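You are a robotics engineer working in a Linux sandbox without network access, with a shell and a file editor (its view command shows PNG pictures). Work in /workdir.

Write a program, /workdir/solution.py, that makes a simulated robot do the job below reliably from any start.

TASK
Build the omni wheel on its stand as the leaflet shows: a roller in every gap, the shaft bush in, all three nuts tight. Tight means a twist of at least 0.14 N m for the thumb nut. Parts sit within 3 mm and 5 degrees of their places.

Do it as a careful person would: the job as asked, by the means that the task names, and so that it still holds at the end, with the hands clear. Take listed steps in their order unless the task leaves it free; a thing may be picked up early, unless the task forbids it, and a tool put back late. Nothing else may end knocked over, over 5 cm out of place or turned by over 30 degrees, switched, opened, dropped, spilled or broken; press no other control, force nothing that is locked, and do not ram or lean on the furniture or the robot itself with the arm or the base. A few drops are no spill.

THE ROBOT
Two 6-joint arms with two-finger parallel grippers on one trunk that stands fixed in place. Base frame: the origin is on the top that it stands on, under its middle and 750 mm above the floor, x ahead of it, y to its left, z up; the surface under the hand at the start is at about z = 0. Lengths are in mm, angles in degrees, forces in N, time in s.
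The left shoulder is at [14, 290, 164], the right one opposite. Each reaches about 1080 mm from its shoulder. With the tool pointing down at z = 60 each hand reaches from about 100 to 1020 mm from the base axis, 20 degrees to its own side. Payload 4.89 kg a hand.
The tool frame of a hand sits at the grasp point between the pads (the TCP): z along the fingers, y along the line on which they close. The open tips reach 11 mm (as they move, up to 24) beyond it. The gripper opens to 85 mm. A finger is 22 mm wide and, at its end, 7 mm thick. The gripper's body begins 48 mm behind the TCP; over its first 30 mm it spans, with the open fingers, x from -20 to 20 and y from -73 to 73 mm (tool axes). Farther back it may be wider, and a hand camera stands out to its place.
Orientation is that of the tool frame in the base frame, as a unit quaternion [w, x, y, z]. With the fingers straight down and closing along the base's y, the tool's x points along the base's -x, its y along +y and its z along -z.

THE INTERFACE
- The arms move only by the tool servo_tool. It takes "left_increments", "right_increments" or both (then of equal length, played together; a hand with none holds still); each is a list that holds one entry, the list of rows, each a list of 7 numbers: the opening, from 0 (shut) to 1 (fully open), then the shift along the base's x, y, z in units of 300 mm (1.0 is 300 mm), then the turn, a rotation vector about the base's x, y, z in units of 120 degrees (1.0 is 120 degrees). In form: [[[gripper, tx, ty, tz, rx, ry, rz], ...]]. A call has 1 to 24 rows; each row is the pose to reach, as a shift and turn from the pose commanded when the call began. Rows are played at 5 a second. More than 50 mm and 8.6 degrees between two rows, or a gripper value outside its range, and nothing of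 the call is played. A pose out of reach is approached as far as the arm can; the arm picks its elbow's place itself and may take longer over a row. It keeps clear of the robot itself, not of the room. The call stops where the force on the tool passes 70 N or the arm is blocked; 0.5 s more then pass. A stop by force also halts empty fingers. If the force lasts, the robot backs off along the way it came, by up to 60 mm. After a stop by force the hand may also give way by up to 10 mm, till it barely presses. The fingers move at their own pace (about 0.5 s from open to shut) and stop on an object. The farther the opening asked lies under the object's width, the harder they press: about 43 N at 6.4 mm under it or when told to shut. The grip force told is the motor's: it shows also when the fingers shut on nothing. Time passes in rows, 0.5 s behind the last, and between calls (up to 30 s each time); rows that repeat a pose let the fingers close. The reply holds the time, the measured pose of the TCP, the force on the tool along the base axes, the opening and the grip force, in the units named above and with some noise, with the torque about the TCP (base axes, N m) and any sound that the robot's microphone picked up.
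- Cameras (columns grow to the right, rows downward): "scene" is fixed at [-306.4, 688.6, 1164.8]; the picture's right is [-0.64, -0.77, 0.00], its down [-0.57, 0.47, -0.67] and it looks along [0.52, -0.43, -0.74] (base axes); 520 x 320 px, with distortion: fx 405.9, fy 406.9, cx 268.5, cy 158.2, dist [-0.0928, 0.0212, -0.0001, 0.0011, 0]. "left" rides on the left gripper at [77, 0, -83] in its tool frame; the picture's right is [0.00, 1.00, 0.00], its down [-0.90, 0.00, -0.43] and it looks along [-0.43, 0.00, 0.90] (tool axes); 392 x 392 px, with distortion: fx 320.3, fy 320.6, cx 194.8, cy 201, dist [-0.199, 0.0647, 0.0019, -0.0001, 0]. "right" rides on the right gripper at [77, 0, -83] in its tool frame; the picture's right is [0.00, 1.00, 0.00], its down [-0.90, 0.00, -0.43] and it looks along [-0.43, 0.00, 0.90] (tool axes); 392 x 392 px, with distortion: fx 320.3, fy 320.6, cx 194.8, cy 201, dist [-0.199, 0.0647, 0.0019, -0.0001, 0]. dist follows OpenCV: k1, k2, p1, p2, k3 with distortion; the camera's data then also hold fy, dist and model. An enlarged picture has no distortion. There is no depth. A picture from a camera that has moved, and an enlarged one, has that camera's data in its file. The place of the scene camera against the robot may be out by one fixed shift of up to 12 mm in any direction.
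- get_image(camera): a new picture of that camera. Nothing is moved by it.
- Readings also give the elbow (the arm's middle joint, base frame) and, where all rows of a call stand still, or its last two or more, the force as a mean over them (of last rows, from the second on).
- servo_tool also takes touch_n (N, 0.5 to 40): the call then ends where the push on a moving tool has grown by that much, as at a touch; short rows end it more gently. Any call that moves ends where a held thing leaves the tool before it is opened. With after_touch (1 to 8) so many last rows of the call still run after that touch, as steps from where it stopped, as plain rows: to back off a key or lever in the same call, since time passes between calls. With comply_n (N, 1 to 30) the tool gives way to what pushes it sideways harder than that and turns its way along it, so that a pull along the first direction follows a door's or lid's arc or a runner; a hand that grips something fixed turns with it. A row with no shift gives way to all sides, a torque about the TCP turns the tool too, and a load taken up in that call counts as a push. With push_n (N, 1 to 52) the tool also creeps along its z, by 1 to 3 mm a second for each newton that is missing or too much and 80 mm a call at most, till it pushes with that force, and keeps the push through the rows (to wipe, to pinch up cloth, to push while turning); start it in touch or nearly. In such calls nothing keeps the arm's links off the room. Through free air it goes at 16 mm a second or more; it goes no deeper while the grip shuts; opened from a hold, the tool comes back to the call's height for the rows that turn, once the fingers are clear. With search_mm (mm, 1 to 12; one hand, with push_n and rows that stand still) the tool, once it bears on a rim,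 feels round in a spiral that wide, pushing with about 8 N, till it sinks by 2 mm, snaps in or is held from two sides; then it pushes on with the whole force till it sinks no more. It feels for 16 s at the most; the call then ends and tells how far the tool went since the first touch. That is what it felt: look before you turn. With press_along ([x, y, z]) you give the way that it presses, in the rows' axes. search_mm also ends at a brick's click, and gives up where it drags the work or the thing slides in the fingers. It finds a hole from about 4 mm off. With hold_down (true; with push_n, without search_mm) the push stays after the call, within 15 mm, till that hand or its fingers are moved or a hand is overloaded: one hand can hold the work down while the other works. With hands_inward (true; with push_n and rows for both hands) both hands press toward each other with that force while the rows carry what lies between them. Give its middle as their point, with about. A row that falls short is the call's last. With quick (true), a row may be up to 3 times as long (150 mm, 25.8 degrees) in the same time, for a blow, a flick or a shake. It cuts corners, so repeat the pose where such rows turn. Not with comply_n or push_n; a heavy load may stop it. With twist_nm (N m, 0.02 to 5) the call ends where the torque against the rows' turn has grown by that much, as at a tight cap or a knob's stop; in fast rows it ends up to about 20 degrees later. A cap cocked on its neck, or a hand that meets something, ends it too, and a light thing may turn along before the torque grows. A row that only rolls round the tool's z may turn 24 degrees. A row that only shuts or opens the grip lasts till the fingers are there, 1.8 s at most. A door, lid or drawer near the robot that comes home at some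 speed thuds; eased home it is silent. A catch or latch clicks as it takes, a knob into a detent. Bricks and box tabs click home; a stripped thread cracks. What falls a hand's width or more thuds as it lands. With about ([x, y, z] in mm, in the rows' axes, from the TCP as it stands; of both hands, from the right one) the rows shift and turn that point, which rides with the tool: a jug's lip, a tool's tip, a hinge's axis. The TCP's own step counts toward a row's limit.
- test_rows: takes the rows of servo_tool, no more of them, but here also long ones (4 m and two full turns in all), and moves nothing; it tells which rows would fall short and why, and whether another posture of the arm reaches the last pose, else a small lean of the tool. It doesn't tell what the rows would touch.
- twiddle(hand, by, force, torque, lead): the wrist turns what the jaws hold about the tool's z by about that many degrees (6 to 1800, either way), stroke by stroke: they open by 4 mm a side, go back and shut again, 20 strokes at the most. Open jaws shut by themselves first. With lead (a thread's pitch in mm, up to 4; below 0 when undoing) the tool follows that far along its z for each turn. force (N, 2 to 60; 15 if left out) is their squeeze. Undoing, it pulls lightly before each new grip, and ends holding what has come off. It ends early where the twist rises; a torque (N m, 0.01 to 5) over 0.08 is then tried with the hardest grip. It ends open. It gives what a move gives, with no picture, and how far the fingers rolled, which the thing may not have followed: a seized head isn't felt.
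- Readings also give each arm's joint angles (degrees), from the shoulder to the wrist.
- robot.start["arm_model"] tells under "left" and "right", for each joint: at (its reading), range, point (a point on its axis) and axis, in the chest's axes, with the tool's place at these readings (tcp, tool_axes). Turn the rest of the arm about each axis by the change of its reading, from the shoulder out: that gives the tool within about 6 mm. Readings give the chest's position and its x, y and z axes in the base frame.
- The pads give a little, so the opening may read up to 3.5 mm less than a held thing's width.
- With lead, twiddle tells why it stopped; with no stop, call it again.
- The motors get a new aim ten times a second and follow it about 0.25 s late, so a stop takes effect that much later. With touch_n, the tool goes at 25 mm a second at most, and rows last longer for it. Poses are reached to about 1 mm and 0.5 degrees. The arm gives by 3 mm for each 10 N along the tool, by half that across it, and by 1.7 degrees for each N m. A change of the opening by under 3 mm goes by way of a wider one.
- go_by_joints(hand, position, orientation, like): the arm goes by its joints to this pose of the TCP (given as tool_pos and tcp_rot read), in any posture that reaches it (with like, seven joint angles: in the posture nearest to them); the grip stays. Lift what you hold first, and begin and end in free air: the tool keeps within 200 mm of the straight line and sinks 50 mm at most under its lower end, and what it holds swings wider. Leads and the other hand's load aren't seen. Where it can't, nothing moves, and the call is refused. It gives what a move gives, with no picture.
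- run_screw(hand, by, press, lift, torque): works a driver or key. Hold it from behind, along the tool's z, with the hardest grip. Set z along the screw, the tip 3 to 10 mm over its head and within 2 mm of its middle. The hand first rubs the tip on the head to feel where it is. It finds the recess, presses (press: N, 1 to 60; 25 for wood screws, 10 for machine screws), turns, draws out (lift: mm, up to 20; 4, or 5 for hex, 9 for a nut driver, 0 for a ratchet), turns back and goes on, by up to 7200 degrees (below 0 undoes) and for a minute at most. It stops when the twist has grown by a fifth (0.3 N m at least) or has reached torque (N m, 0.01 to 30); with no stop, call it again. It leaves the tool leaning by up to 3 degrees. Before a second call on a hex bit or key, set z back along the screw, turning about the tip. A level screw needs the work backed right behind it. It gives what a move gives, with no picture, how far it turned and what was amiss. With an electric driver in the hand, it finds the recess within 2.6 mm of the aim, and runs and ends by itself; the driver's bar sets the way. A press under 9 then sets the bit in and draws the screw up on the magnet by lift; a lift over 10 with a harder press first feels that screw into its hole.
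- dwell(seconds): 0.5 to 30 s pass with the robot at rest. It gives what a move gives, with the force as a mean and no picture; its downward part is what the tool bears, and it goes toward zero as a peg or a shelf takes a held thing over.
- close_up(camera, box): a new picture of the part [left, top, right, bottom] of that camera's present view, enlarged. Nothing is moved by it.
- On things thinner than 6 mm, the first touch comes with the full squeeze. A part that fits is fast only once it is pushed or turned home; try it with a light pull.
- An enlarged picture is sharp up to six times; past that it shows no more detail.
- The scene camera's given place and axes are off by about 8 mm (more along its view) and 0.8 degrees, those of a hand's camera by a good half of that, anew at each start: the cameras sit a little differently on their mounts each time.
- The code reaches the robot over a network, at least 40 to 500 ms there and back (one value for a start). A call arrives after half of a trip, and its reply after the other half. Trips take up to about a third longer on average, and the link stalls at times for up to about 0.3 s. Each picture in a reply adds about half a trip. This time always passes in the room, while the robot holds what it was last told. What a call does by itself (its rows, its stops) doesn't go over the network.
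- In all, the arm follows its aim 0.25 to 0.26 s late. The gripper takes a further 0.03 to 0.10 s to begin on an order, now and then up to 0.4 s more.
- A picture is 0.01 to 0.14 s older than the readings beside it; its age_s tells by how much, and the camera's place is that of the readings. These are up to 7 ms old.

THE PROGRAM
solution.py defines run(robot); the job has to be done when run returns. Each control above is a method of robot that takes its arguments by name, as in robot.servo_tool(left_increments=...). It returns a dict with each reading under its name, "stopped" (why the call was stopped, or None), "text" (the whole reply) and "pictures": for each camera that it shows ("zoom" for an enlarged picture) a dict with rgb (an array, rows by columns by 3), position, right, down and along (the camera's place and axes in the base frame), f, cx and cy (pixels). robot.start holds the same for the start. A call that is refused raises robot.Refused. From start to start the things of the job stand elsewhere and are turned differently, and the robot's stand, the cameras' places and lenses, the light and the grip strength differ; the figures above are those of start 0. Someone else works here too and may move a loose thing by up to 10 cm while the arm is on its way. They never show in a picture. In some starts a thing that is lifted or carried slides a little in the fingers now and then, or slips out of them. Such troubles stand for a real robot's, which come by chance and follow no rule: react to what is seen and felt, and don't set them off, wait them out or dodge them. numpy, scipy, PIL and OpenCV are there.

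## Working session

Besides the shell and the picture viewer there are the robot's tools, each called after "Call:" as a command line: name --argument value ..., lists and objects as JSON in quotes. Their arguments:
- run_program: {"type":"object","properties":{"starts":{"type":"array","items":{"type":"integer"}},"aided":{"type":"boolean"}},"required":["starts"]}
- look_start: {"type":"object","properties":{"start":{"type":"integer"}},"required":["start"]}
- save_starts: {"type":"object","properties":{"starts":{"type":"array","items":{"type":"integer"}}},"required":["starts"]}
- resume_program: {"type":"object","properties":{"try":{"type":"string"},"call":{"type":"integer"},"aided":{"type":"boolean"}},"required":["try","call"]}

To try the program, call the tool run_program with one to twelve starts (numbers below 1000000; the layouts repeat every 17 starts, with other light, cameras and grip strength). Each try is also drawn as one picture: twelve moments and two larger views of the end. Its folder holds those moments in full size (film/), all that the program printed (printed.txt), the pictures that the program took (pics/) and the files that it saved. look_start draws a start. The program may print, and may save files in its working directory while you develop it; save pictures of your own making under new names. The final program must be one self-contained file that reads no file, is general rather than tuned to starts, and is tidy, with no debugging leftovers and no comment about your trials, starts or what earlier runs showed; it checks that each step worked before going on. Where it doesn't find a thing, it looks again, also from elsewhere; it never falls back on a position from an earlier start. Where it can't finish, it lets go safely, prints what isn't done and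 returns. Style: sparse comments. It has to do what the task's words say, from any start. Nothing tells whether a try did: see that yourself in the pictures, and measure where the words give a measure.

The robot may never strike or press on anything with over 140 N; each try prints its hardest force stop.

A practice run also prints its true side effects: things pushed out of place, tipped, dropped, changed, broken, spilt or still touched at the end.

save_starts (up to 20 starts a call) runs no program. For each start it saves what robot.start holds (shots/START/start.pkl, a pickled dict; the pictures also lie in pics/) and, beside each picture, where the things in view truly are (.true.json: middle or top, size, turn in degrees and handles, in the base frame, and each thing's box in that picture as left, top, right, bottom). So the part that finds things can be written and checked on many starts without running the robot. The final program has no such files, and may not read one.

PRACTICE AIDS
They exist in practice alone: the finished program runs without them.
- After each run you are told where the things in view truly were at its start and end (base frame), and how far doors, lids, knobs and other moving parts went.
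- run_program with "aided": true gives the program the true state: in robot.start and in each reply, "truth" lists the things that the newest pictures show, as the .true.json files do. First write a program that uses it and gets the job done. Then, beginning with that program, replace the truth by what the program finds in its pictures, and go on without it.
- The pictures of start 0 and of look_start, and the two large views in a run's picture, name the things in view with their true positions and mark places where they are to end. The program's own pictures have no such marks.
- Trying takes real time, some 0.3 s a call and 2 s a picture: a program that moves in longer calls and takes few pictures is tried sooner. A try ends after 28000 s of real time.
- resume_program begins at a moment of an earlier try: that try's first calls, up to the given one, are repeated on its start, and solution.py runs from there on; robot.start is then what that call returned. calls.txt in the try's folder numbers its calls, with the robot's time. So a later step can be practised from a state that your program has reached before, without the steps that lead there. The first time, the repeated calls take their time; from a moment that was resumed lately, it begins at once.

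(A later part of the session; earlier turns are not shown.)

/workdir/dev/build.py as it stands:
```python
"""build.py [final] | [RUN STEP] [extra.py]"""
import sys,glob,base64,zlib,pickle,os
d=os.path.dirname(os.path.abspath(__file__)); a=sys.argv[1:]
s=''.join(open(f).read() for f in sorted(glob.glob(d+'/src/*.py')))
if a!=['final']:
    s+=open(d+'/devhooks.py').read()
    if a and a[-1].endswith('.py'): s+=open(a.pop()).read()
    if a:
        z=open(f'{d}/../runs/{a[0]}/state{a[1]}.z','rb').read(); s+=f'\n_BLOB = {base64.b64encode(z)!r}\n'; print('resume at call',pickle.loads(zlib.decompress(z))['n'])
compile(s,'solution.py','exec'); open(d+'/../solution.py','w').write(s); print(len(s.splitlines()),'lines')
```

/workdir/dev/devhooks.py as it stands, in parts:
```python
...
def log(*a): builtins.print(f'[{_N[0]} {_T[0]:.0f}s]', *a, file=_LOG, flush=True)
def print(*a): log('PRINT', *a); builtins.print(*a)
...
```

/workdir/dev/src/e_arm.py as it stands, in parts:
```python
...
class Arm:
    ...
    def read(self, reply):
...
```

```bash
cd /workdir/runs; grep -v "  fit" 022_start40/log.txt | cut -c1-1100 | head -40
```

```text
[732 0s] === STEP 18 nut real 498
[734 981s]   MISS right [0.13 3.19 2.19] [-0.    0.11  0.34] [[359.0, -32.0, 179.0], [360.0, -400.0, 320.0], [360.0, -400.0, 320.0]] time: 980.7 | left_tool_pos: [359.5, 397.3, 317.9] | left_tcp_rot: [0.0, 0.003, 1.0, 0.001] | left_ft_force: [0.2, -0.7, 0.6] | left_wrist_torque: [0.0, 0.03, -0.01] | left_width: 85.0 | left_grasp_force: 0.1 | left_joint angles: [-22.1, -31.5, 0.0, 116.6, 85.1, 90.1, -22.4] | left_elbow: [-141.9, 332.9, 528.4] | right_tool_pos: [360.4, -397.3, 322.4] | right_tcp_rot: [-0.001, -0.003, 1.0, 0.0] | right_ft_force: [0.5, 0.2, 0.1] | right_wrist_torque: [0.0, -0.03, 0.0] | right_width: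 85.3 | right_grasp_force: 0.1 | right_joint angles: [-22.0, -31.2, 0.0, 115.8, 84.5, 90.1, -22.3] | right_elbow: [-141.5, -331.1, 525.2] | right joints allow a turn about the tool's z of: [190.0, -150.0] | chest position: [-0.1, 0.1, 164.2] | chest axes: [[1.0, 0.0, 0.0], [0.0, 1.0, 0.0], [0.0, 0.0, 1.0]]
[740 986s]   examine left nut [274.2  55.5   6.9] 10 [737, 740] -> [275.25  55.51   6.98] tilt 2.8 ax -26 yaw 60.6 score 0.87
[741 986s]   plan seat pick [  0.  -0. -41.] put [  0.  -0. -45.] [-0.    0.   22.82]
[744 991s] PRINT nut: it has been moved; trying again
[750 996s]   examine left nut [275.2  55.5   7. ] 10 [747, 750] -> None score 0.00
[756 1000s]   examine left nut [275.2  55.5  20. ] 45 [753, 756] -> [234.77  26.65  92.31] tilt 5.5 ax -80 yaw -0.5 score 0.05
[762 1008s]   spot nut [759, 762] [[219.0, 18.0, 7.0]]
[766 1016s]   MISS right [ 0.84 -3.43 -4.85] [-0.15 -0.32  0.04] [[360.0, -397.0, 322.0], [252.0, 18.0, 177.0], [252.0, 18.0, 177.0]] time: 1015.8 | left_tool_pos: [360.0, 399.1, 320.1] | left_tcp_rot: [0.0, 0.002, 1.0, 0.001] | left_ft_force: [0.4, 0.1, -0.3] | left_wrist_torque: [0.0, -0.01, -0.02] | left_width: 85.1 | left_grasp_force: 0.0 | left_joint angles: [-22.4, -31.4, 0.0, 116.2, 84.9, 90.1, -22.6] | left_elbow: [-141.1, 329.7, 525.3] | right_tool_pos: [253.6, 14.3, 172.8] | right_tcp_rot: [-0.218, -0.003, 0.976, -0.002] | right_ft_force: [0.7, -0.6, -0.2] | right_wrist_torque: [0.02, 0.06, 0.0] | right_width: 85.3 | right_grasp_force: 0.1 | right_joint angles: [41.0, 7.8, 0.0, 106.2, 94.2, 74.0, 37.9] | right_elbow: [98.2, -377.8, 585.7] | right joints allow a turn about the tool's z of: [130.0, -210.0] | chest position: [-0.1, 0.1, 164.2] | chest axes: [[1.0, 0.0001, 0.0], [-0.0001, 1.0, 0.0], [0.0, 0.0, 1.0]]
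[772 1026s]   MISS left [-0.2   0.21  3.65] [ 0.22  0.38 -0.05] [[493.0, 15.0, 340.0], [324.0, 15.0, 342.0]] time: 1026.2 | left_tool_pos: [323.6, 14.8, 346.0] | left_tcp_rot: [-0.224, 0.0, 0.975, 0.002] | left_ft_force: [-0.4, 0.0, -0.9] | left_wrist_torque: [-0.02, -0.03, -0.01] | left_width: 85.1 | left_grasp_force: 0.1 | left_joint angles: [33.6, 6.5, 0.0, 81.3, 65.6, 76.2, 30.9] | left_elbow: [95.5, 385.7, 587.6] | right_tool_pos: [359.3, -402.4, 320.2] | right_tcp_rot: [-0.003, 0.003, 1.0, 0.0] | right_ft_force: [0.1, 0.1, -0.6] | right_wrist_torque: [-0.01, 0.0, 0.0] | right_width: 85.3 | right_grasp_force: 0.1 | right_joint angles: [-23.1, -31.3, 0.0, 116.1, 84.5, 90.1, -22.8] | right_elbow: [-136.8, -328.6, 528.1] | left joints allow a turn about the tool's z of: [200.0, -140.0] | chest position: [-0.1, 0.1, 164.2] | chest axes: [[1.0, 0.0001, 0.0], [-0.0001, 1.0, 0.0], [0.0, 0.0, 1.0]]
[786 1043s]   MISS right [-4.24 -0.31 -3.25] [ 0.03 -0.09  0.11] [[326.0, -63.0, 343.0], [324.0, -265.0, 342.0]] time: 1043.1 | left_tool_pos: [323.8, 421.9, 342.1] | left_tcp_rot: [-0.22, 0.0, 0.976, 0.002] | left_ft_force: [0.3, 0.0, 0.1] | left_wrist_torque: [0.0, 0.01, 0.02] | left_width: 85.1 | left_grasp_force: 0.1 | left_joint angles: [-21.6, -19.2, 0.0, 103.9, 61.0, 99.2, -19.6] | left_elbow: [-69.2, 365.4, 566.8] | right_tool_pos: [319.8, -265.8, 338.9] | right_tcp_rot: [-0.22, -0.001, 0.976, 0.0] | right_ft_force: [-0.9, 0.1, -0.1] | right_wrist_torque: [0.01, -0.04, 0.03] | right_width: 85.3 | right_grasp_force: 0.1 | right_joint angles: [3.2, -15.0, 0.0, 101.2, 60.9, 88.7, 2.8] | right_elbow: [-48.5, -416.8, 575.4] | right joints allow a turn about the tool's z of: [170.0, -170.0] | chest position: [-0.1, 0.1, 164.2] | chest axes: [[1.0, 0.0, 0.0], [0.0, 1.0, 0.0], [0.0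, 0.0, 1.0]]
[790 1048s]   MISS right [-0.34  2.29  2.85] [-0.14  0.15 -0.09] [[494.0, -265.0, 342.0], [494.0, -475.0, 342.0]] time: 1047.6 | left_tool_pos: [323.8, 421.8, 342.2] | left_tcp_rot: [-0.22, 0.0, 0.976, 0.002] | left_ft_force: [0.8, 0.0, -0.1] | left_wrist_torque: [0.02, 0.01, -0.02] | left_width: 85.1 | left_grasp_force: 0.0 | left_joint angles: [-21.6, -19.1, 0.0, 103.9, 61.0, 99.2, -19.6] | left_elbow: [-67.1, 360.7, 564.7] | right_tool_pos: [493.7, -473.2, 345.0] | right_tcp_rot: [-0.222, 0.001, 0.975, -0.001] | right_ft_force: [0.2, -0.8, 0.4] | right_wrist_torque: [0.0, 0.03, 0.04] | right_width: 85.3 | right_grasp_force: 0.0 | right_joint angles: [-19.9, 5.6, 0.0, 81.8, 63.1, 98.5, -17.9] | right_elbow: [101.7, -430.2, 586.9] | right joints allow a turn about the tool's z of: [190.0, -150.0] | chest position: [-0.1, 0.1, 164.2] | chest axes: [[1.0, -0.0001, 0.0], [0.0001, 1.0, 0.0], [0.0, 0.0, 1.0]]
[792 1050s]   MISS right [ 1.76 -4.51 -2.35] [-0.05  0.04 -0.22] [[493.0, -473.0, 345.0], [324.0, -475.0, 342.0]] time: 1049.8 | left_tool_pos: [323.7, 421.9, 342.1] | left_tcp_rot: [-0.22, 0.0, 0.976, 0.002] | left_ft_force: [0.3, -0.9, 0.1] | left_wrist_torque: [-0.01, -0.01, 0.02] | left_width: 85.1 | left_grasp_force: 0.0 | left_joint angles: [-21.6, -19.2, 0.0, 103.9, 61.0, 99.2, -19.6] | left_elbow: [-67.1, 360.7, 564.7] | right_tool_pos: [325.8, -480.0, 339.8] | right_tcp_rot: [-0.221, 0.002, 0.975, 0.0] | right_ft_force: [0.2, -1.2, -1.0] | right_wrist_torque: [-0.04, 0.03, 0.0] | right_width: 85.3 | right_grasp_force: 0.1 | right_joint angles: [-30.2, -18.2, 0.0, 104.0, 63.3, 102.4, -27.5] | right_elbow: [-51.0, -347.0, 564.8] | right joints allow a turn about the tool's z of: [200.0, -140.0] | chest position: [-0.1, 0.1, 164.2] | chest axes: [[1.0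, -0.0001, 0.0], [0.0001, 1.0, 0.0], [0.0, 0.0, 1.0]]
[793 1050s]   spot nut [771, 773] [[218.0, 17.0, 7.0]]
[795 1057s]   MISS right [-1.1   7.63  3.15] [ 0.03 -0.09  0.35] [[326.0, -480.0, 340.0], [251.0, 17.0, 177.0], [251.0, 17.0, 177.0]] time: 1057.3 | left_tool_pos: [323.6, 422.1, 342.1] | left_tcp_rot: [-0.22, -0.001, 0.976, 0.001] | left_ft_force: [0.8, -1.0, 0.6] | left_wrist_torque: [0.01, 0.01, -0.01] | left_width: 85.1 | left_grasp_force: 0.1 | left_joint angles: [-21.6, -19.2, 0.0, 103.9, 61.0, 99.2, -19.6] | left_elbow: [-65.7, 360.4, 564.6] | right_tool_pos: [250.5, 24.5, 180.8] | right_tcp_rot: [-0.22, -0.001, 0.976, 0.0] | right_ft_force: [0.5, 0.1, 0.2] | right_wrist_torque: [-0.01, -0.01, 0.0] | right_width: 85.3 | right_grasp_force: 0.0 | right_joint angles: [41.9, 8.2, 0.0, 104.6, 93.3, 73.4, 39.0] | right_elbow: [99.4, -371.2, 585.2] | right joints allow a turn about the tool's z of: [130.0, -210.0] | chest position: [-0.1, 0.1, 164.2] | chest axes: [[1.0, 0.0001, 0.0], [-0.0001, 1.0, 0.0], [0.0, 0.0, 1.0]]
[796 1059s]   MISS right [ 0.7 -3.8 -1.2] [ 0.11  0.   -0.03] [[250.0, 25.0, 201.0]] time: 1058.8 | left_tool_pos: [323.7, 421.9, 342.1] | left_tcp_rot: [-0.22, -0.001, 0.976, 0.001] | left_ft_force: [0.0, -1.0, -0.4] | left_wrist_torque: [0.01, 0.02, 0.0] | left_width: 85.1 | left_grasp_force: 0.0 | left_joint angles: [-21.6, -19.2, 0.0, 103.9, 61.0, 99.2, -19.6] | left_elbow: [-66.8, 363.8, 565.8] | right_tool_pos: [251.2, 20.7, 199.6] | right_tcp_rot: [-0.22, -0.001, 0.976, 0.001] | right_ft_force: [-0.7, -0.8, -0.3] | right_wrist_torque: [0.01, 0.0, -0.01] | right_width: 85.3 | right_grasp_force: 0.0 | right_joint angles: [41.5, 6.8, 0.0, 103.2, 90.5, 73.5, 38.6] | right_elbow: [94.2, -382.1, 586.2] | right joints allow a turn about the tool's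 z of: [130.0, -210.0] | chest position: [-0.1, 0.1, 164.2] | chest axes: [[1.0, 0.0, 0.0], [0.0, 1.0, 0.0], [0.0, 0.0, 1.0]]
[798 1061s]   MISS right [ 0.31 -3.2  -1.95] [ 0.14 -0.09 -0.03] [[251.0, 21.0, 199.0], [406.0, -7.0, 197.0], [406.0, -7.0, 197.0]] time: 1060.9 | left_tool_pos: [323.7, 422.0, 342.2] | left_tcp_rot: [-0.22, -0.001, 0.976, 0.001] | left_ft_force: [0.1, -0.5, -0.2] | left_wrist_torque: [0.01, -0.04, 0.0] | left_width: 85.1 | left_grasp_force: 0.1 | left_joint angles: [-21.6, -19.2, 0.0, 103.9, 61.0, 99.2, -19.6] | left_elbow: [-66.8, 363.8, 565.8] | right_tool_pos: [406.2, -10.5, 195.7] | right_tcp_rot: [-0.22, -0.001, 0.976, 0.001] | right_ft_force: [-0.4, -0.6, 0.0] | right_wrist_torque: [-0.01, -0.02, 0.01] | right_width: 85.3 | right_grasp_force: 0.0 | right_joint angles: [29.6, 17.4, 0.0, 90.0, 84.9, 77.7, 27.1] | right_elbow: [166.6, -348.7, 567.8] | right joints allow a turn about the tool's z of: [140.0, -200.0] | chest position: [-0.1, 0.1, 164.2] | chest axes: [[1.0, 0.0, 0.0], [0.0, 1.0, 0.0], [0.0, 0.0, 1.0]]
[802 1065s]   examine right nut [371.9  -6.9  34. ] 50 [799, 802] -> [422.86 -31.94  24.07] tilt 110.6 ax -60 yaw 123.8 score 0.23
[808 1074s]   examine right nut [287.   -7.4  34. ] 50 [805, 808] -> [235.04  16.18  77.12] tilt 44.3 ax -86 yaw -90.8 score 0.01
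[814 1083s]   examine right nut [287.5 -92.2  34. ] 50 [811, 814] -> None score 0.00
[820 1089s]   examine right nut [372.4 -91.7  34. ] 50 [817, 820] -> [422.77 -47.8   29.33] tilt 114.8 ax 60 yaw -111.6 score 0.32
[826 1098s]   examine right nut [422.8 -47.8  29.3] 10 [823, 826] -> None score 0.00
[828 1102s]   MISS right [ 3.13 -0.61 -1.51] [-0.34  0.11  0.11] [[420.0, -56.0, 128.0], [360.0, -400.0, 320.0], [360.0, -400.0, 320.0]] time: 1102.0 | left_tool_pos: [323.7, 421.9, 342.2] | left_tcp_rot: [-0.22, 0.0, 0.976, 0.002] | left_ft_force: [-0.4, 0.2, 0.0] | left_wrist_torque: [0.02, 0.0, -0.04] | left_width: 85.1 | left_grasp_force: 0.1 | left_joint angles: [-21.6, -19.2, 0.0, 103.9, 61.0, 99.2, -19.6] | left_elbow: [-68.1, 363.7, 567.4] | right_tool_pos: [363.4, -401.1, 318.7] | right_tcp_rot: [-0.001, -0.001, 1.0, -0.003] | right_ft_force: [-0.3, 0.6, 0.1] | right_wrist_torque: [-0.01, -0.02, 0.03] | right_width: 85.3 | right_grasp_force: 0.0 | right_joint angles: [-22.3, -30.7, 0.0, 116.1, 85.4, 90.3, -22.3] | right_elbow: [-137.2, -333.2, 529.3] | right joints allow a turn about the tool's z of: [190.0, -150.0] | chest position: [-0.1, 0.1, 164.2] | chest axes: [[1.0, 0.0, 0.0], [0.0, 1.0, 0.0], [0.0, 0.0, 1.0]]
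[829 1106s]   MISS left [-0.2   4.01  1.35] [ 0.22 -0.09 -0.05] [[323.0, 422.0, 342.0], [554.0, -15.0, 342.0]] time: 1105.7 | left_tool_pos: [553.6, -11.4, 343.7] | left_tcp_rot: [-0.22, 0.0, 0.976, 0.002] | left_ft_force: [-0.5, 0.2, 0.3] | left_wrist_torque: [-0.04, -0.02, 0.01] | left_width: 85.1 | left_grasp_force: 0.0 | left_joint angles: [25.4, 36.6, 0.0, 39.1, 52.4, 79.5, 23.2] | left_elbow: [286.2, 306.8, 504.7] | right_tool_pos: [363.4, -401.2, 318.7] | right_tcp_rot: [-0.002, -0.001, 1.0, -0.003] | right_ft_force: [1.0, 0.3, -0.5] | right_wrist_torque: [-0.03, 0.0, 0.0] | right_width: 85.3 | right_grasp_force: 0.0 | right_joint angles: [-22.3, -30.7, 0.0, 116.1, 85.4, 90.4, -22.3] | right_elbow: [-137.2, -333.2, 529.3] | left joints allow a turn about the tool's z of: [190.0, -150.0] | chest position: [-0.1, 0.1, 164.2] | chest axes: [[1.0, -0.0001, 0.0], [0.0001, 1.0, 0.0], [0.0, 0.0, 1.0]]
[837 1114s]   MISS left [-2.9   0.01  1.55] [-0.25  0.15 -0.06] [[244.0, 135.0, 342.0], [404.0, 135.0, 342.0]] time: 1114.3 | left_tool_pos: [400.9, 134.6, 343.9] | left_tcp_rot: [-0.222, 0.001, 0.975, -0.002] | left_ft_force: [-0.4, 0.0, 0.5] | left_wrist_torque: [0.0, 0.0, -0.01] | left_width: 85.1 | left_grasp_force: 0.2 | left_joint angles: [17.9, 3.8, 0.0, 83.9, 63.3, 82.2, 16.1] | left_elbow: [84.3, 404.9, 586.1] | right_tool_pos: [363.4, -401.4, 318.7] | right_tcp_rot: [-0.002, -0.001, 1.0, -0.003] | right_ft_force: [-0.3, 0.2, 0.3] | right_wrist_torque: [0.02, 0.01, 0.03] | right_width: 85.3 | right_grasp_force: 0.0 | right_joint angles: [-22.3, -30.7, 0.0, 116.1, 85.4, 90.4, -22.4] | right_elbow: [-137.2, -333.2, 529.3] | left joints allow a turn about the tool's z of: [190.0, -150.0] | chest position: [0.0, 0.1, 164.2] | chest axes: [[1.0, -0.0001, 0.0], [0.0001,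 1.0, 0.0], [0.0, 0.0, 1.0]]
[839 1116s]   MISS left [ 3.8  -0.59 -2.05] [ 0.22  0.15 -0.05] [[401.0, 135.0, 343.0], [554.0, 135.0, 342.0]] time: 1116.4 | left_tool_pos: [557.6, 134.0, 340.3] | left_tcp_rot: [-0.222, 0.0, 0.975, 0.002] | left_ft_force: [0.1, 0.2, 0.7] | left_wrist_torque: [-0.01, -0.02, 0.02] | left_width: 85.1 | left_grasp_force: 0.2 | left_joint angles: [13.9, 24.1, 0.0, 58.7, 57.8, 84.2, 12.6] | left_elbow: [228.8, 373.5, 551.7] | right_tool_pos: [363.4, -401.4, 318.7] | right_tcp_rot: [-0.002, -0.001, 1.0, -0.003] | right_ft_force: [0.4, 0.5, 0.2] | right_wrist_torque: [-0.01, 0.0, 0.03] | right_width: 85.3 | right_grasp_force: 0.0 | right_joint angles: [-22.3, -30.7, 0.0, 116.1, 85.4, 90.4, -22.4] | right_elbow: [-137.2, -333.2, 529.3] | left joints allow a turn about the tool's z of: [180.0, -160.0] | chest position: [-0.1, 0.1, 164.2] | chest axes: [[1.0, -0.0001, 0.0], [0.0001, 1.0, 0.0], [0.0, 0.0, 1.0]]
[847 1126s]   MISS left [2.4  0.21 2.25] [-0.22 -0.43  0.05] [[244.0, 315.0, 342.0], [244.0, 495.0, 342.0]] time: 1125.5 | left_tool_pos: [246.2, 494.8, 344.6] | left_tcp_rot: [-0.217, 0.0, 0.976, -0.002] | left_ft_force: [-0.7, 0.0, -0.6] | left_wrist_torque: [-0.01, -0.01, 0.0] | left_width: 85.1 | left_grasp_force: 0.0 | left_joint angles: [-41.4, -30.2, 0.0, 110.5, 60.8, 106.1, -38.6] | left_elbow: [-94.3, 275.3, 532.8] | right_tool_pos: [363.4, -401.2, 318.7] | right_tcp_rot: [-0.002, -0.001, 1.0, -0.003] | right_ft_force: [0.0, -0.5, 0.4] | right_wrist_torque: [-0.03, 0.01, 0.05] | right_width: 85.3 | right_grasp_force: 0.0 | right_joint angles: [-22.3, -30.7, 0.0, 116.1, 85.4, 90.4, -22.3] | right_elbow: [-137.2, -333.2, 529.3] | left joints allow a turn about the tool's z of: [130.0, -210.0] | chest position: [-0.1, 0.1, 164.2] | chest axes: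 [[1.0, 0.0, 0.0], [0.0, 1.0, 0.0], [0.0, 0.0, 1.0]]
[849 1128s]   MISS left [-2.3  -2.29 -2.35] [ 0.11  0.04 -0.03] [[246.0, 495.0, 344.0], [404.0, 495.0, 342.0]] time: 1127.6 | left_tool_pos: [401.5, 492.3, 340.0] | left_tcp_rot: [-0.221, 0.0, 0.975, 0.001] | left_ft_force: [-0.2, -0.4, -0.4] | left_wrist_torque: [-0.01, 0.02, 0.01] | left_width: 85.1 | left_grasp_force: 0.1 | left_joint angles: [-26.4, -7.1, 0.0, 95.4, 65.2, 101.2, -24.2] | left_elbow: [17.9, 388.1, 587.4] | right_tool_pos: [363.4, -401.4, 318.7] | right_tcp_rot: [-0.002, -0.001, 1.0, -0.003] | right_ft_force: [-0.9, -0.2, 0.0] | right_wrist_torque: [-0.01, 0.0, 0.0] | right_width: 85.3 | right_grasp_force: 0.2 | right_joint angles: [-22.3, -30.7, 0.0, 116.1, 85.4, 90.4, -22.4] | right_elbow: [-137.2, -333.2, 529.3] | left joints allow a turn about the tool's z of: [150.0, -200.0] | chest position: [-0.1, 0.1, 164.2] | chest axes: [[1.0, -0.0001, 0.0], [0.0001, 1.0, 0.0], [0.0, 0.0, 1.0]]
[857 1138s]   MISS right [-4.44  2.49 -0.05] [ 0.01  0.04 -0.47] [[554.0, -35.0, 342.0], [404.0, -35.0, 342.0]] time: 1137.9 | left_tool_pos: [360.5, 398.6, 321.1] | left_tcp_rot: [-0.002, 0.0, 1.0, -0.001] | left_ft_force: [1.1, 0.5, -0.5] | left_wrist_torque: [-0.01, 0.01, 0.0] | left_width: 85.1 | left_grasp_force: 0.1 | left_joint angles: [-22.3, -31.1, 0.0, 115.9, 84.6, 90.0, -22.3] | left_elbow: [-140.8, 328.4, 526.4] | right_tool_pos: [399.6, -33.0, 342.1] | right_tcp_rot: [-0.221, 0.004, 0.975, 0.001] | right_ft_force: [-0.9, -0.3, -0.2] | right_wrist_torque: [-0.02, -0.01, -0.05] | right_width: 85.3 | right_grasp_force: 0.2 | right_joint angles: [27.9, 12.2, 0.0, 74.9, 64.3, 78.2, 25.9] | right_elbow: [134.1, -375.5, 578.3] | right joints allow a turn about the tool's z of: [150.0, -200.0] | chest position: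 [-0.1, 0.1, 164.2] | chest axes: [[1.0, -0.0001, 0.0], [0.0001, 1.0, 0.0], [0.0, 0.0, 1.0]]
[861 1142s]   MISS right [-0.84 -3.01  2.35] [0.03 0.04 0.11] [[246.0, -34.0, 343.0], [244.0, -185.0, 342.0]] time: 1142.3 | left_tool_pos: [360.7, 398.6, 321.1] | left_tcp_rot: [-0.002, 0.0, 1.0, -0.001] | left_ft_force: [0.2, -0.9, -0.1] | left_wrist_torque: [-0.02, 0.01, 0.01] | left_width: 85.1 | left_grasp_force: 0.1 | left_joint angles: [-22.3, -31.1, 0.0, 115.9, 84.6, 90.0, -22.3] | left_elbow: [-140.8, 328.4, 526.4] | right_tool_pos: [243.2, -188.5, 344.5] | right_tcp_rot: [-0.221, -0.001, 0.975, 0.0] | right_ft_force: [-0.1, 0.5, 0.2] | right_wrist_torque: [-0.03, -0.03, 0.0] | right_width: 85.3 | right_grasp_force: 0.0 | right_joint angles: [17.5, -18.8, 0.0, 103.2, 59.9, 82.5, 15.8] | right_elbow: [-73.9, -454.8, 567.8] | right joints allow a turn about the tool's z of: [160.0, -190.0] | chest position: [-0.1, 0.1, 164.2] | chest axes: [[1.0, -0.0001, 0.0], [0.0001, 1.0, 0.0], [0.0, 0.0, 1.0]]
[867 1149s]   MISS right [ 2.56 -1.71 -0.25] [-0.11  0.15  0.03] [[554.0, -185.0, 342.0], [554.0, -365.0, 342.0]] time: 1149.0 | left_tool_pos: [360.7, 398.6, 321.1] | left_tcp_rot: [-0.002, 0.0, 1.0, -0.001] | left_ft_force: [0.5, -0.4, 0.0] | left_wrist_torque: [0.0, 0.01, -0.01] | left_width: 85.1 | left_grasp_force: 0.1 | left_joint angles: [-22.3, -31.1, 0.0, 115.9, 84.6, 90.0, -22.3] | left_elbow: [-140.8, 328.4, 526.4] | right_tool_pos: [556.6, -367.2, 341.9] | right_tcp_rot: [-0.222, 0.0, 0.975, -0.001] | right_ft_force: [-1.2, -0.3, -0.3] | right_wrist_torque: [0.01, -0.01, 0.01] | right_width: 85.3 | right_grasp_force: 0.0 | right_joint angles: [-7.8, 14.7, 0.0, 71.3, 60.5, 93.4, -7.0] | right_elbow: [165.7, -429.5, 577.2] | right joints allow a turn about the tool's z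 of: [180.0, -160.0] | chest position: [-0.1, 0.1, 164.2] | chest axes: [[1.0, -0.0001, 0.0], [0.0001, 1.0, 0.0], [0.0, 0.0, 1.0]]
[871 1153s]   MISS right [ 0.76  2.29 -2.85] [-0.11 -0.09  0.03] [[404.0, -365.0, 342.0], [244.0, -365.0, 342.0]] time: 1153.3 | left_tool_pos: [360.6, 398.6, 321.1] | left_tcp_rot: [-0.002, 0.0, 1.0, -0.001] | left_ft_force: [0.2, 0.3, -0.1] | left_wrist_torque: [0.0, -0.01, 0.0] | left_width: 85.1 | left_grasp_force: 0.0 | left_joint angles: [-22.3, -31.1, 0.0, 115.9, 84.6, 90.0, -22.3] | left_elbow: [-140.8, 328.4, 526.4] | right_tool_pos: [244.8, -363.2, 339.3] | right_tcp_rot: [-0.22, 0.0, 0.976, -0.001] | right_ft_force: [-0.1, 0.2, 0.5] | right_wrist_torque: [0.01, -0.02, 0.01] | right_width: 85.3 | right_grasp_force: 0.0 | right_joint angles: [-16.0, -30.4, 0.0, 110.3, 55.3, 96.8, -14.4] | right_elbow: [-146.6, -355.3, 531.1] | right joints allow a turn about the tool's z of: [190.0, -160.0] | chest position: [-0.1, 0.1, 164.2] | chest axes: [[1.0, -0.0001, 0.0], [0.0001, 1.0, 0.0], [0.0, 0.0, 1.0]]
[878 1160s]   spot nut [830, 832] [[218.0, 18.0, 8.0], [629.0, -115.0, 6.0]]
[884 1171s]   examine right nut [218.5  18.3   7.6] 30 [881, 884] -> [219.44  17.63   6.63] tilt 1.6 ax 172 yaw 180.0 score 0.78
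[890 1178s]   examine right nut [219.4  17.6   6.6] 10 [887, 890] -> [219.9   17.48   7.2 ] tilt 2.6 ax 173 yaw -0.2 score 0.84
[891 1178s]   plan seat pick [ 0. -0.  8.] put [ 0. -0. 30.] [ 0.    0.   22.82]
[897 1186s]   grip 11.0 -> 19.2 [219.63  17.49  29.19] err [-0.12 -0.22 -0.71] F [ 1.1 -0.5 -1.2]
[903 1194s]       < servo_tool {'touch_n': 6} stopped in row 6 (right hand): the force on the tool changed by as much as was asked; the commanded pose now l | STOP [355.3, -49.0, 125.7] [0.3, 0.4, 0.5] 19.2
[908 1203s] PRINT Not finished: stop. Still to do: nut, nut, nut.
[909 1205s]   grip 26.2 -> 26.4 [358.23 -49.41 123.29] err [-0.01 -0.33  0.82] F [ 0.1 -0.2  0.5]
```

```bash
cd /workdir; cat > solution.py <<'E'
import numpy as np
np.set_printoptions(precision=1, suppress=True, linewidth=200)
def run(robot):
    f = open('log.txt', 'w')
    cmd = np.array(robot.start['right_tool_pos'], float)
    def mv(to, pace, tail=1):
        nonlocal cmd
        d = np.array(to, float) - cmd; n = max(1, int(np.ceil(np.linalg.norm(d) / pace)))
        rows = [[1, *(d * k / n / 300), 0, 0, 0] for k in list(range(1, n + 1)) + [n] * tail]
        r = robot.servo_tool(right_increments=[rows]); cmd = cmd + d
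        return np.array(r['right_tool_pos']) - cmd
    A = np.array([400, -400, 250.])
    mv(A, 44)
    for L, pace, tail in ((0.3, 44, 1), (2, 44, 1), (10, 44, 1), (40, 44, 1), (40, 4, 1), (120, 44, 1), (120, 10, 1), (300, 44, 1), (300, 44, 8), (300, 15, 1), (2, 44, 1)):
        E = np.array([mv(A + (0, L * ((k + 1) % 2), 0), pace, tail) for k in range(16)])
        print(L, pace, tail, 'mean', E.mean(0), 'std', E.std(0).round(2), 'step', np.diff(E, axis=0).std().round(2), E[:6].tolist() and [e.round(1).tolist() for e in E[:4]], file=f, flush=True)
    for k in range(6):
        print([mv(A + (0, 300 * ((k + 1) % 2), -z), 44).round(1).tolist() for z in (0, 0, 1, 3, 10, 20, 40, 60)], file=f, flush=True)
E
```

```text
(no output)
```

Call:
resume_program --try "019_start40" --call 79 --aided true

```text
start 40: the program ran to its end; ended at 550 s after 225 calls; force stops 0; side effects: none; picture: runs/023_start40/film.png
truly, at the start (base frame, mm): roller carrier middle [210.0, 334.0, 15.0], turned -107.0 degrees; rubber roller middle [455.0, -219.0, 22.0], turned -95.0 degrees; rubber roller middle [451.0, -271.0, 22.0], turned -95.0 degrees; rubber roller middle [446.0, -323.0, 22.0], turned -95.0 degrees; rubber roller middle [442.0, -375.0, 22.0], turned -95.0 degrees; rubber roller middle [438.0, -427.0, 22.0], turned -95.0 degrees; rubber roller middle [433.0, -479.0, 22.0], turned -95.0 degrees; carrier cover middle [431.0, 344.0, 13.0], turned 152.0 degrees; roller carrier middle [297.0, 167.0, 16.0], turned -107.0 degrees; rubber roller middle [370.0, -212.0, 22.0], turned -95.0 degrees; rubber roller middle [366.0, -264.0, 22.0], turned -95.0 degrees; rubber roller middle [362.0, -316.0, 22.0], turned -95.0 degrees; rubber roller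 middle [357.0, -368.0, 22.0], turned -95.0 degrees; rubber roller middle [353.0, -420.0, 22.0], turned -95.0 degrees; rubber roller middle [348.0, -471.0, 22.0], turned -95.0 degrees; carrier cover middle [446.0, 126.0, 13.0], turned -86.0 degrees
truly, at the end (base frame, mm): roller carrier middle [210.0, 334.0, 15.0], turned -107.0 degrees; rubber roller middle [455.0, -219.0, 22.0], turned -95.0 degrees; rubber roller middle [451.0, -271.0, 22.0], turned -95.0 degrees; rubber roller middle [446.0, -323.0, 22.0], turned -95.0 degrees; rubber roller middle [442.0, -375.0, 22.0], turned -95.0 degrees; rubber roller middle [438.0, -427.0, 22.0], turned -95.0 degrees; rubber roller middle [433.0, -479.0, 22.0], turned -95.0 degrees; carrier cover middle [431.0, 344.0, 13.0], turned 152.0 degrees; roller carrier middle [297.0, 167.0, 16.0], turned -107.0 degrees; rubber roller middle [370.0, -212.0, 22.0], turned -95.0 degrees; rubber roller middle [366.0, -264.0, 22.0], turned -95.0 degrees; rubber roller middle [362.0, -316.0, 22.0], turned -95.0 degrees; rubber roller middle [357.0, -368.0, 22.0], turned -95.0 degrees; rubber roller middle [353.0, -420.0, 22.0], turned -95.0 degrees; rubber roller middle [348.0, -471.0, 22.0], turned -95.0 degrees; carrier cover middle [446.0, 126.0, 13.0], turned -86.0 degrees
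```

```bash
cd /workdir/runs; cat 023_start40/log.txt; cd ../dev; python3 build.py
```

```text
0.3 44 1 mean [0.7 0.8 1.5] std [0.6 0.4 0.5] step 0.44 [[1.9, 0.7, 2.3], [1.9, 1.0, 2.3], [1.2, 0.5, 1.6], [1.5, 0.8, 0.6]]
2 44 1 mean [1.  0.4 1.8] std [0.4 0.6 0.5] step 0.64 [[1.0, 0.5, 1.4], [1.2, 1.6, 1.4], [1.0, 0.4, 1.2], [0.2, 1.3, 1.4]]
10 44 1 mean [0.8 0.9 2.2] std [0.7 0.8 0.7] step 0.63 [[-0.4, 1.2, 1.9], [0.6, 1.3, 1.5], [1.8, 1.1, 2.9], [1.8, 0.9, 3.0]]
40 44 1 mean [0.2 2.6 2.2] std [0.9 1.4 1.2] step 1.27 [[0.0, 2.1, 3.9], [0.4, 3.0, 2.5], [-0.1, 2.2, 4.5], [0.0, 1.9, 3.0]]
40 4 1 mean [0.7 0.7 1.7] std [0.6 0.5 0.6] step 0.83 [[1.1, 0.8, 0.1], [0.3, 0.6, 2.1], [1.4, 1.4, 1.5], [0.2, 0.2, 1.5]]
120 44 1 mean [-0.6 -0.   1.3] std [1.4 1.2 1.7] step 1.7 [[-2.1, 0.6, 3.5], [-2.4, -0.4, 1.5], [-0.6, 1.4, 1.8], [-1.1, -0.2, 3.5]]
120 10 1 mean [0.5 0.3 1.5] std [0.7 0.5 0.7] step 0.88 [[0.0, 0.7, 0.8], [-0.4, 0.3, 2.9], [0.3, 1.4, 2.0], [1.1, 0.2, 0.9]]
300 44 1 mean [-0.1  0.8  1.3] std [1.7 2.1 1.8] step 2.61 [[-3.1, 0.8, 0.0], [-0.6, 1.7, 3.6], [-1.4, 5.6, 0.9], [-1.6, -2.7, 1.3]]
300 44 8 mean [0.5 0.8 2.2] std [1.6 1.6 1.9] step 2.34 [[-2.0, 3.0, 3.3], [1.9, 1.4, 2.3], [2.5, -0.1, 3.9], [2.7, -1.5, 0.9]]
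300 15 1 mean [0.5 1.2 1.5] std [0.8 1.  0.7] step 1.27 [[0.5, 1.7, 2.3], [0.8, 1.1, 1.2], [0.3, 1.9, 1.9], [0.4, 2.4, 2.6]]
2 44 1 mean [0.7 1.2 1.5] std [0.5 0.7 0.5] step 0.62 [[1.7, 1.5, 2.4], [0.8, 2.4, 1.4], [0.4, 1.9, 1.5], [1.3, 2.1, 2.2]]
[[0.2, 2.5, 3.7], [0.3, 2.2, 3.7], [0.3, 2.0, 2.6], [1.1, 1.4, 1.8], [1.0, 2.5, 1.6], [-0.1, 2.3, 2.3], [0.5, 1.0, 1.3], [0.9, 2.0, 0.7]]
[[2.6, 4.5, 2.3], [2.7, 4.6, 2.4], [3.0, 3.4, 2.1], [2.3, 2.5, 2.4], [1.0, 3.1, 1.9], [1.1, 3.2, 2.0], [0.4, 1.3, 2.5], [0.1, 1.8, 1.9]]
[[-2.2, -1.1, 3.5], [-2.2, -1.3, 3.5], [-0.3, -0.4, 2.9], [-0.6, -0.4, 2.9], [0.1, -0.1, 2.6], [0.1, -0.1, 2.4], [0.1, -0.1, 2.9], [1.0, 1.5, 2.0]]
[[-0.7, 3.1, 1.9], [-0.6, 3.1, 1.8], [-0.5, 3.2, 1.6], [0.3, 2.9, 1.2], [0.0, 1.9, 1.9], [-0.1, 1.9, 3.1], [0.0, 2.1, 2.2], [0.2, 2.5, 2.7]]
[[1.2, 0.1, 1.3], [1.3, -0.1, 1.3], [1.3, 0.0, 0.8], [0.7, 1.0, 1.4], [0.9, 1.0, 1.1], [1.8, 1.2, 0.9], [1.2, 1.1, 1.7], [2.4, 0.7, 1.7]]
[[2.6, 0.3, 3.0], [2.7, 0.3, 3.0], [2.5, 1.4, 2.9], [1.8, 1.3, 2.1], [1.9, 1.0, 2.1], [2.2, 1.3, 2.7], [1.5, 2.7, 1.3], [0.5, 2.8, 1.8]]
1724 lines
```

```bash
cd /workdir; cat > solution.py <<'E'
import numpy as np
np.set_printoptions(precision=1, suppress=True, linewidth=200)
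def run(robot):
    f = open('log.txt', 'w')
    cmd = np.array(robot.start['right_tool_pos'], float)
    def mv(to, pace, tail=1, say=False, **k):
        nonlocal cmd
        d = np.array(to, float) - cmd; n = max(1, int(np.ceil(np.linalg.norm(d) / pace)))
        rows = [[1, *(d * k / n / 300), 0, 0, 0] for k in list(range(1, n + 1)) + [n] * tail]
        r = robot.servo_tool(right_increments=[rows], **k); cmd = cmd + d
        if say: print(to, np.array(r['right_tool_pos']), r['stopped'], [l for l in r['text'].split('\n') if not l.startswith(('left', 'right_', 'time', 'chest', 'right joints'))], file=f, flush=True)
        return np.array(r['right_tool_pos']) - cmd
    mv((300, -420, 120), 20, say=True)
    mv((230, -420, 120), 10, say=True)
    mv((320, -420, 120), 10, say=True)
    A = np.array([400, -400, 250.]); mv(A, 10, say=True)
    for L, pace in ((4, 0.5), (8, 1), (24, 3), (1.6, 0.2)):
        E = np.array([mv(A + (0, 0, L * ((k + 1) % 2)), pace) for k in range(24)])
        print(L, pace, 'mean', E.mean(0), 'std', (E - E.mean(0)).std().round(2), 'step', np.diff(E, axis=0).std().round(2), file=f, flush=True)
    E = np.array([mv(A + (0, 0, 24 * ((k + 1) % 2)), 3, touch_n=6) for k in range(24)])
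    print('touch', 'mean', E.mean(0), 'std', (E - E.mean(0)).std().round(2), 'step', np.diff(E, axis=0).std().round(2), file=f, flush=True)
E
```

```text
(no output)
```

Call:
resume_program --try "019_start40" --call 79 --aided true

```text
start 40: the program ran to its end; ended at 416 s after 124 calls; force stops 0; side effects: none; picture: runs/024_start40/film.png
truly, at the start (base frame, mm): roller carrier middle [210.0, 334.0, 15.0], turned -107.0 degrees; rubber roller middle [455.0, -219.0, 22.0], turned -95.0 degrees; rubber roller middle [451.0, -271.0, 22.0], turned -95.0 degrees; rubber roller middle [446.0, -323.0, 22.0], turned -95.0 degrees; rubber roller middle [442.0, -375.0, 22.0], turned -95.0 degrees; rubber roller middle [438.0, -427.0, 22.0], turned -95.0 degrees; rubber roller middle [433.0, -479.0, 22.0], turned -95.0 degrees; carrier cover middle [431.0, 344.0, 13.0], turned 152.0 degrees; roller carrier middle [297.0, 167.0, 16.0], turned -107.0 degrees; rubber roller middle [370.0, -212.0, 22.0], turned -95.0 degrees; rubber roller middle [366.0, -264.0, 22.0], turned -95.0 degrees; rubber roller middle [362.0, -316.0, 22.0], turned -95.0 degrees; rubber roller middle [357.0, -368.0, 22.0], turned -95.0 degrees; rubber roller middle [353.0, -420.0, 22.0], turned -95.0 degrees; rubber roller middle [348.0, -471.0, 22.0], turned -95.0 degrees; carrier cover middle [446.0, 126.0, 13.0], turned -86.0 degrees
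truly, at the end (base frame, mm): roller carrier middle [210.0, 334.0, 15.0], turned -107.0 degrees; rubber roller middle [455.0, -219.0, 22.0], turned -95.0 degrees; rubber roller middle [451.0, -271.0, 22.0], turned -95.0 degrees; rubber roller middle [446.0, -323.0, 22.0], turned -95.0 degrees; rubber roller middle [442.0, -375.0, 22.0], turned -95.0 degrees; rubber roller middle [438.0, -427.0, 22.0], turned -95.0 degrees; rubber roller middle [433.0, -479.0, 22.0], turned -95.0 degrees; carrier cover middle [431.0, 344.0, 13.0], turned 152.0 degrees; roller carrier middle [297.0, 167.0, 16.0], turned -107.0 degrees; rubber roller middle [370.0, -212.0, 22.0], turned -95.0 degrees; rubber roller middle [366.0, -264.0, 22.0], turned -95.0 degrees; rubber roller middle [362.0, -316.0, 22.0], turned -95.0 degrees; rubber roller middle [357.0, -368.0, 22.0], turned -95.0 degrees; rubber roller middle [353.0, -420.0, 22.0], turned -95.0 degrees; rubber roller middle [348.0, -471.0, 22.0], turned -95.0 degrees; carrier cover middle [446.0, 126.0, 13.0], turned -86.0 degrees
```

```bash
cd /workdir/runs; cat 024_start40/log.txt; cd ../dev; python3 build.py; python3 - <<'E'
import re,glob,numpy as np
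for f in sorted(glob.glob('../runs/01[89]_*/log.txt')):
    s=open(f).read(); E=np.array([[float(x) for x in m.split()] for m in re.findall(r'err \[([^\]]*)\]',s)])
    print(f[8:19],E[:,:2].std().round(2),np.abs(E[:,:2]).max(),(np.abs(E).sum(1)==0).mean().round(2),'touches',len(re.findall("touch_n': 6} stopped",s)), 'loads',s.count('fit measure_load'))
E
```

```text
(300, -420, 120) [ 299.6 -420.1  120.9] None []
(230, -420, 120) [ 253.3 -419.8  121.4] None ["right hand out of reach, approached as far as the arm can: row 6 (row 6: the arm would meet the robot's body; short by 12.0 mm and 0.0 degrees)"]
(320, -420, 120) [ 343.9 -419.4  122.1] None []
[ 400. -400.  250.] [ 423.2 -398.4  252.3] None []
4 0.5 mean [23.1  0.4  2.1] std 0.52 step 0.77
8 1 mean [23.1  0.2  2.2] std 0.51 step 0.76
24 3 mean [23.2  0.2  2.2] std 0.61 step 0.85
1.6 0.2 mean [23.1  0.2  2.2] std 0.41 step 0.56
touch mean [23.2  0.3  2.3] std 0.57 step 0.8
1724 lines
018_start17 0.28 0.77 0.02 touches 7 loads 27
018_start18 0.51 1.19 0.0 touches 3 loads 10
018_start22 0.27 0.75 0.02 touches 3 loads 29
018_start32 0.31 0.88 0.0 touches 4 loads 19
019_start35 0.41 1.68 0.0 touches 6 loads 31
019_start37 0.45 1.8 0.02 touches 3 loads 21
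019_start38 0.42 1.2 0.0 touches 3 loads 23
019_start39 0.25 0.7 0.02 touches 2 loads 23
019_start40 0.67 1.67 0.0 touches 32 loads 86
019_start41 0.34 0.99 0.0 touches 12 loads 32
019_start42 0.29 0.96 0.0 touches 4 loads 25
019_start45 0.34 1.36 0.17 touches 12 loads 64
019_start47 0.26 0.73 0.02 touches 9 loads 28
019_start48 0.44 1.45 0.02 touches 9 loads 71
019_start49 0.41 1.15 0.09 touches 10 loads 64
019_start50 0.38 2.05 0.02 touches 1 loads 21
```

```bash
cd /workdir/runs; awk '/=== STEP/{if(s)printf "%s:%d ",s,n; s=$5;n=0} /touch_n.: 6. stopped/{n++} END{print ""}' 019_start40/log.txt; grep -B28 "does not go in" 019_start40/log.txt | cut -c1-200 | sed 's/stopped in row.*| STOP/STOP/' | tail -22; echo; awk '/=== STEP 16/{p=1} /=== STEP 17/{p=0} p' 019_start40/log.txt | sed 's/stopped in row.*| STOP/STOP/' | cut -c1-190 | head -30
```

```text
1:1 2:1 3:1 4:5 5:0 6:0 7:8 8:0 9:0 10:0 11:2 12:3 13:0 14:0 15:0 16:6 17:5 
[285 401s] === STEP 7 roller real 595
[291 407s]   examine right roller [ 346.6 -470.3   20.9] 10 [288, 291] -> [ 348.83 -469.99   21.59] tilt 90.4 ax 177 yaw 82.6 score 0.78
[292 407s]   plan seat pick [  0.  -0. -93.] put [  0.   0. -30.] [-27.15   0.     0.  ]
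[296 415s]   fit pick roller [296] [ 348.12 -471.18   21.64] tilt 90.0 ax 176 yaw -76.8 d [-0.72 -1.19  0.04] [-0.1 -0.  -0.8] score 0.85
[299 420s]   grip 21.0 -> 30.4 [ 347.83 -470.41   48.49] err [-0.26  0.69 -0.22] F [-0.3  0.8  1.8]
[303 426s]   fit measure_load roller [303] [373.98 -74.91  75.15] tilt 90.3 ax -120 yaw 116.1 d [-0.33 -0.84  0.04] [ 0.1 -0.  -0.1] score 0.91
[305 429s]       < servo_tool {'touch_n': 6} STOP [374.6, -72.9, 85.8] [-1.0, -0.9, 2.7
[307 431s]   fit measure_load roller [307] [374.41 -73.73  70.74] tilt 90.3 ax -120 yaw 113.8 d [-0.02 -0.04  0.  ] [ 0.1 -0.  -0.1] score 0.86
[309 434s]       < servo_tool {'touch_n': 6} STOP [374.8, -73.1, 85.8] [-0.4, 0.2, 2.3]
[311 435s]   fit measure_load roller [311] [373.03 -73.01  69.6 ] tilt 90.5 ax -120 yaw 90.9 d [-0.03 -0.03 -0.  ] [ 0. -0. -0.] score 0.87
[313 438s]       < servo_tool {'touch_n': 6} STOP [374.7, -72.2, 86.0] [0.2, 0.8, 0.8] 
[315 440s]   fit measure_load roller [315] [375.73 -73.26  69.14] tilt 90.6 ax -120 yaw 85.3 d [0.03 0.03 0.  ] [ 0. -0. -0.] score 0.90
[317 443s]       < servo_tool {'touch_n': 6} STOP [374.0, -71.7, 86.2] [0.8, -0.7, 2.8]
[319 444s]   fit measure_load roller [319] [374.02 -72.2   69.85] tilt 90.3 ax -120 yaw 115.1 d [-0.02 -0.04  0.  ] [ 0. -0. -0.] score 0.85
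[321 447s]       < servo_tool {'touch_n': 6} STOP [372.0, -72.5, 86.2] [-0.4, -0.2, 2.0
[323 449s]   fit measure_load roller [323] [372.02 -73.13  71.06] tilt 90.3 ax -120 yaw 113.8 d [ 0.  0. -0.] [ 0. -0. -0.] score 0.87
[325 452s]       < servo_tool {'touch_n': 6} STOP [372.6, -73.6, 78.2] [-0.3, 1.0, 0.0]
[327 454s]   fit measure_load roller [327] [372.68 -73.52  70.43] tilt 90.3 ax -120 yaw 113.2 d [-0.01 -0.   -0.  ] [ 0. -0.  0.] score 0.90
[329 458s]       < servo_tool {'touch_n': 6} STOP [373.3, -76.2, 77.0] [0.6, 0.6, 0.5] 
[331 459s]   fit measure_load roller [331] [373.55 -76.8   71.19] tilt 89.9 ax -119 yaw 179.3 d [ 0.04  0.09 -0.  ] [ 0. -0. -0.] score 0.94
[333 463s]       < servo_tool {'touch_n': 6} STOP [375.1, -75.2, 77.9] [-0.8, 1.1, 0.6]
[334 464s] PRINT roller: it does not go in; trying again

[599 805s] === STEP 16 white cover real 841
[607 816s]   examine left white cover [444.6 126.6  18.3] 10 [604, 607] -> [445.97 126.38  17.11] tilt 0.2 ax -73 yaw 123.7 score 0.84
[608 816s]   plan seat pick [  0.  -0. -26.] put [  0.  -0. -30.] [0.   0.   9.02]
[611 822s]   fit pick white cover [611] [446.04 125.82  17.52] tilt 0.2 ax -107 yaw 123.8 d [ 0.07 -0.55  0.41] [ 0.2 -0.   0. ] score 0.86
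[614 827s]   grip 64.0 -> 72.8 [446.46 125.31  25.58] err [ 0.36 -0.45 -0.82] F [-0.2 -0.1  4.3]
[618 832s]   fit measure_load white cover [618] [327.13 -52.54 116.46] tilt 0.1 ax 32 yaw 120.3 d [-0.36 -0.67  0.  ] [ 0.1  0.  -0. ] score 0.84
[620 835s]       < servo_tool {'touch_n': 6} STOP [332.3, -47.5, 114.6] [-0.5, -0.4, 0.3] 72.8
[622 836s]   fit measure_load white cover [622] [329.56 -47.98 114.4 ] tilt 0.5 ax -62 yaw 120.3 d [-0.   -0.01  0.  ] [0.  0.1 0. ] score 0.84
[624 839s]       < servo_tool {'touch_n': 6} STOP [330.6, -50.0, 113.0] [0.8, -2.5, 0.9] 72.8
[626 841s]   fit measure_load white cover [626] [329.16 -47.83 114.59] tilt 0.2 ax -71 yaw 120.2 d [0.01 0.   0.01] [-0.  0.  0.] score 0.83
[628 844s]       < servo_tool {'touch_n': 6} STOP [331.0, -47.4, 114.3] [0.0, 0.9, -0.2] 72.8
[630 845s]   fit measure_load white cover [630] [330.08 -47.08 114.02] tilt 0.2 ax -65 yaw 120.2 d [ 0.02 -0.01  0.01] [-0.  0. -0.] score 0.82
[632 848s]       < servo_tool {'touch_n': 6} STOP [330.1, -48.1, 114.4] [-0.5, 0.3, -0.1] 72.8
[634 849s]   fit measure_load white cover [634] [329.42 -47.7  113.85] tilt 0.1 ax -75 yaw 120.2 d [ 0.02 -0.    0.01] [-0.1 -0.   0. ] score 0.83
[636 852s]       < servo_tool {'touch_n': 6} STOP [329.1, -48.5, 114.2] [-0.1, 0.8, 0.4] 72.8
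[638 853s]   fit measure_load white cover [638] [328.21 -47.98 114.54] tilt 0.1 ax -71 yaw 120.2 d [0.01 0.01 0.01] [-0. -0.  0.] score 0.83
[640 856s]       < servo_tool {'touch_n': 6} STOP [329.0, -49.9, 114.2] [1.2, -0.3, 0.8] 72.8
[642 858s]   fit measure_load white cover [642] [327.21 -49.03 114.73] tilt 0.1 ax -76 yaw 120.2 d [-0.   -0.01  0.01] [ 0. -0. -0.] score 0.84
[645 863s]   grip 79.8 -> 80.2 [329.76 -50.49  98.48] err [-0.59  0.12  0.52] F [-0.3  0.  -0.1]
[650 867s]   fit check_seated white cover [647, 650] [329.32 -50.17  89.3 ] tilt 3.5 ax -137 yaw 0.4 d [-0.37 -0.6   3.3 ] [ 2.4 -2.6  0.1] score 0.80
[650 867s] PRINT white cover: it is not seated; trying again
[658 876s]   examine right white cover [329.7 -49.6  86. ] 10 [655, 658] -> [329.18 -49.8   89.64] tilt 3.5 ax -136 yaw -119.2 score 0.78
[659 876s]   plan seat pick [ 2. -3. 31.] put [ 0. -0. 30.] [ 0.   -0.    9.02]
[662 883s]   fit pick white cover [662] [329.65 -49.77  89.52] tilt 3.2 ax -141 yaw -119.3 d [ 0.47  0.03 -0.12] [-0.4  0.1 -0. ] score 0.85
[665 888s]   grip 64.0 -> 73.1 [330.03 -48.71 100.59] err [ 0.4 -0.7  0.4] F [ 1.2 -2.8  2.2]
[669 891s]   fit measure_load white cover [669] [328.5  -50.08 117.58] tilt 0.7 ax -28 yaw -119.5 d [-0.24  0.16 -0.06] [ 0.1  0.6 -0.3] score 0.85
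[672 896s]   grip 80.1 -> 80.2 [329.53 -49.21  98.09] err [-1.15 -1.03  0.12] F [ 0.1 -0.2 -0.4]
[677 901s]   fit check_seated white cover [674, 677] [330.04 -49.99  86.44] tilt 0.5 ax 40 yaw 0.4 d [ 0.36 -0.42  0.44] [-0.3  0.4  0. ] score 0.77
```

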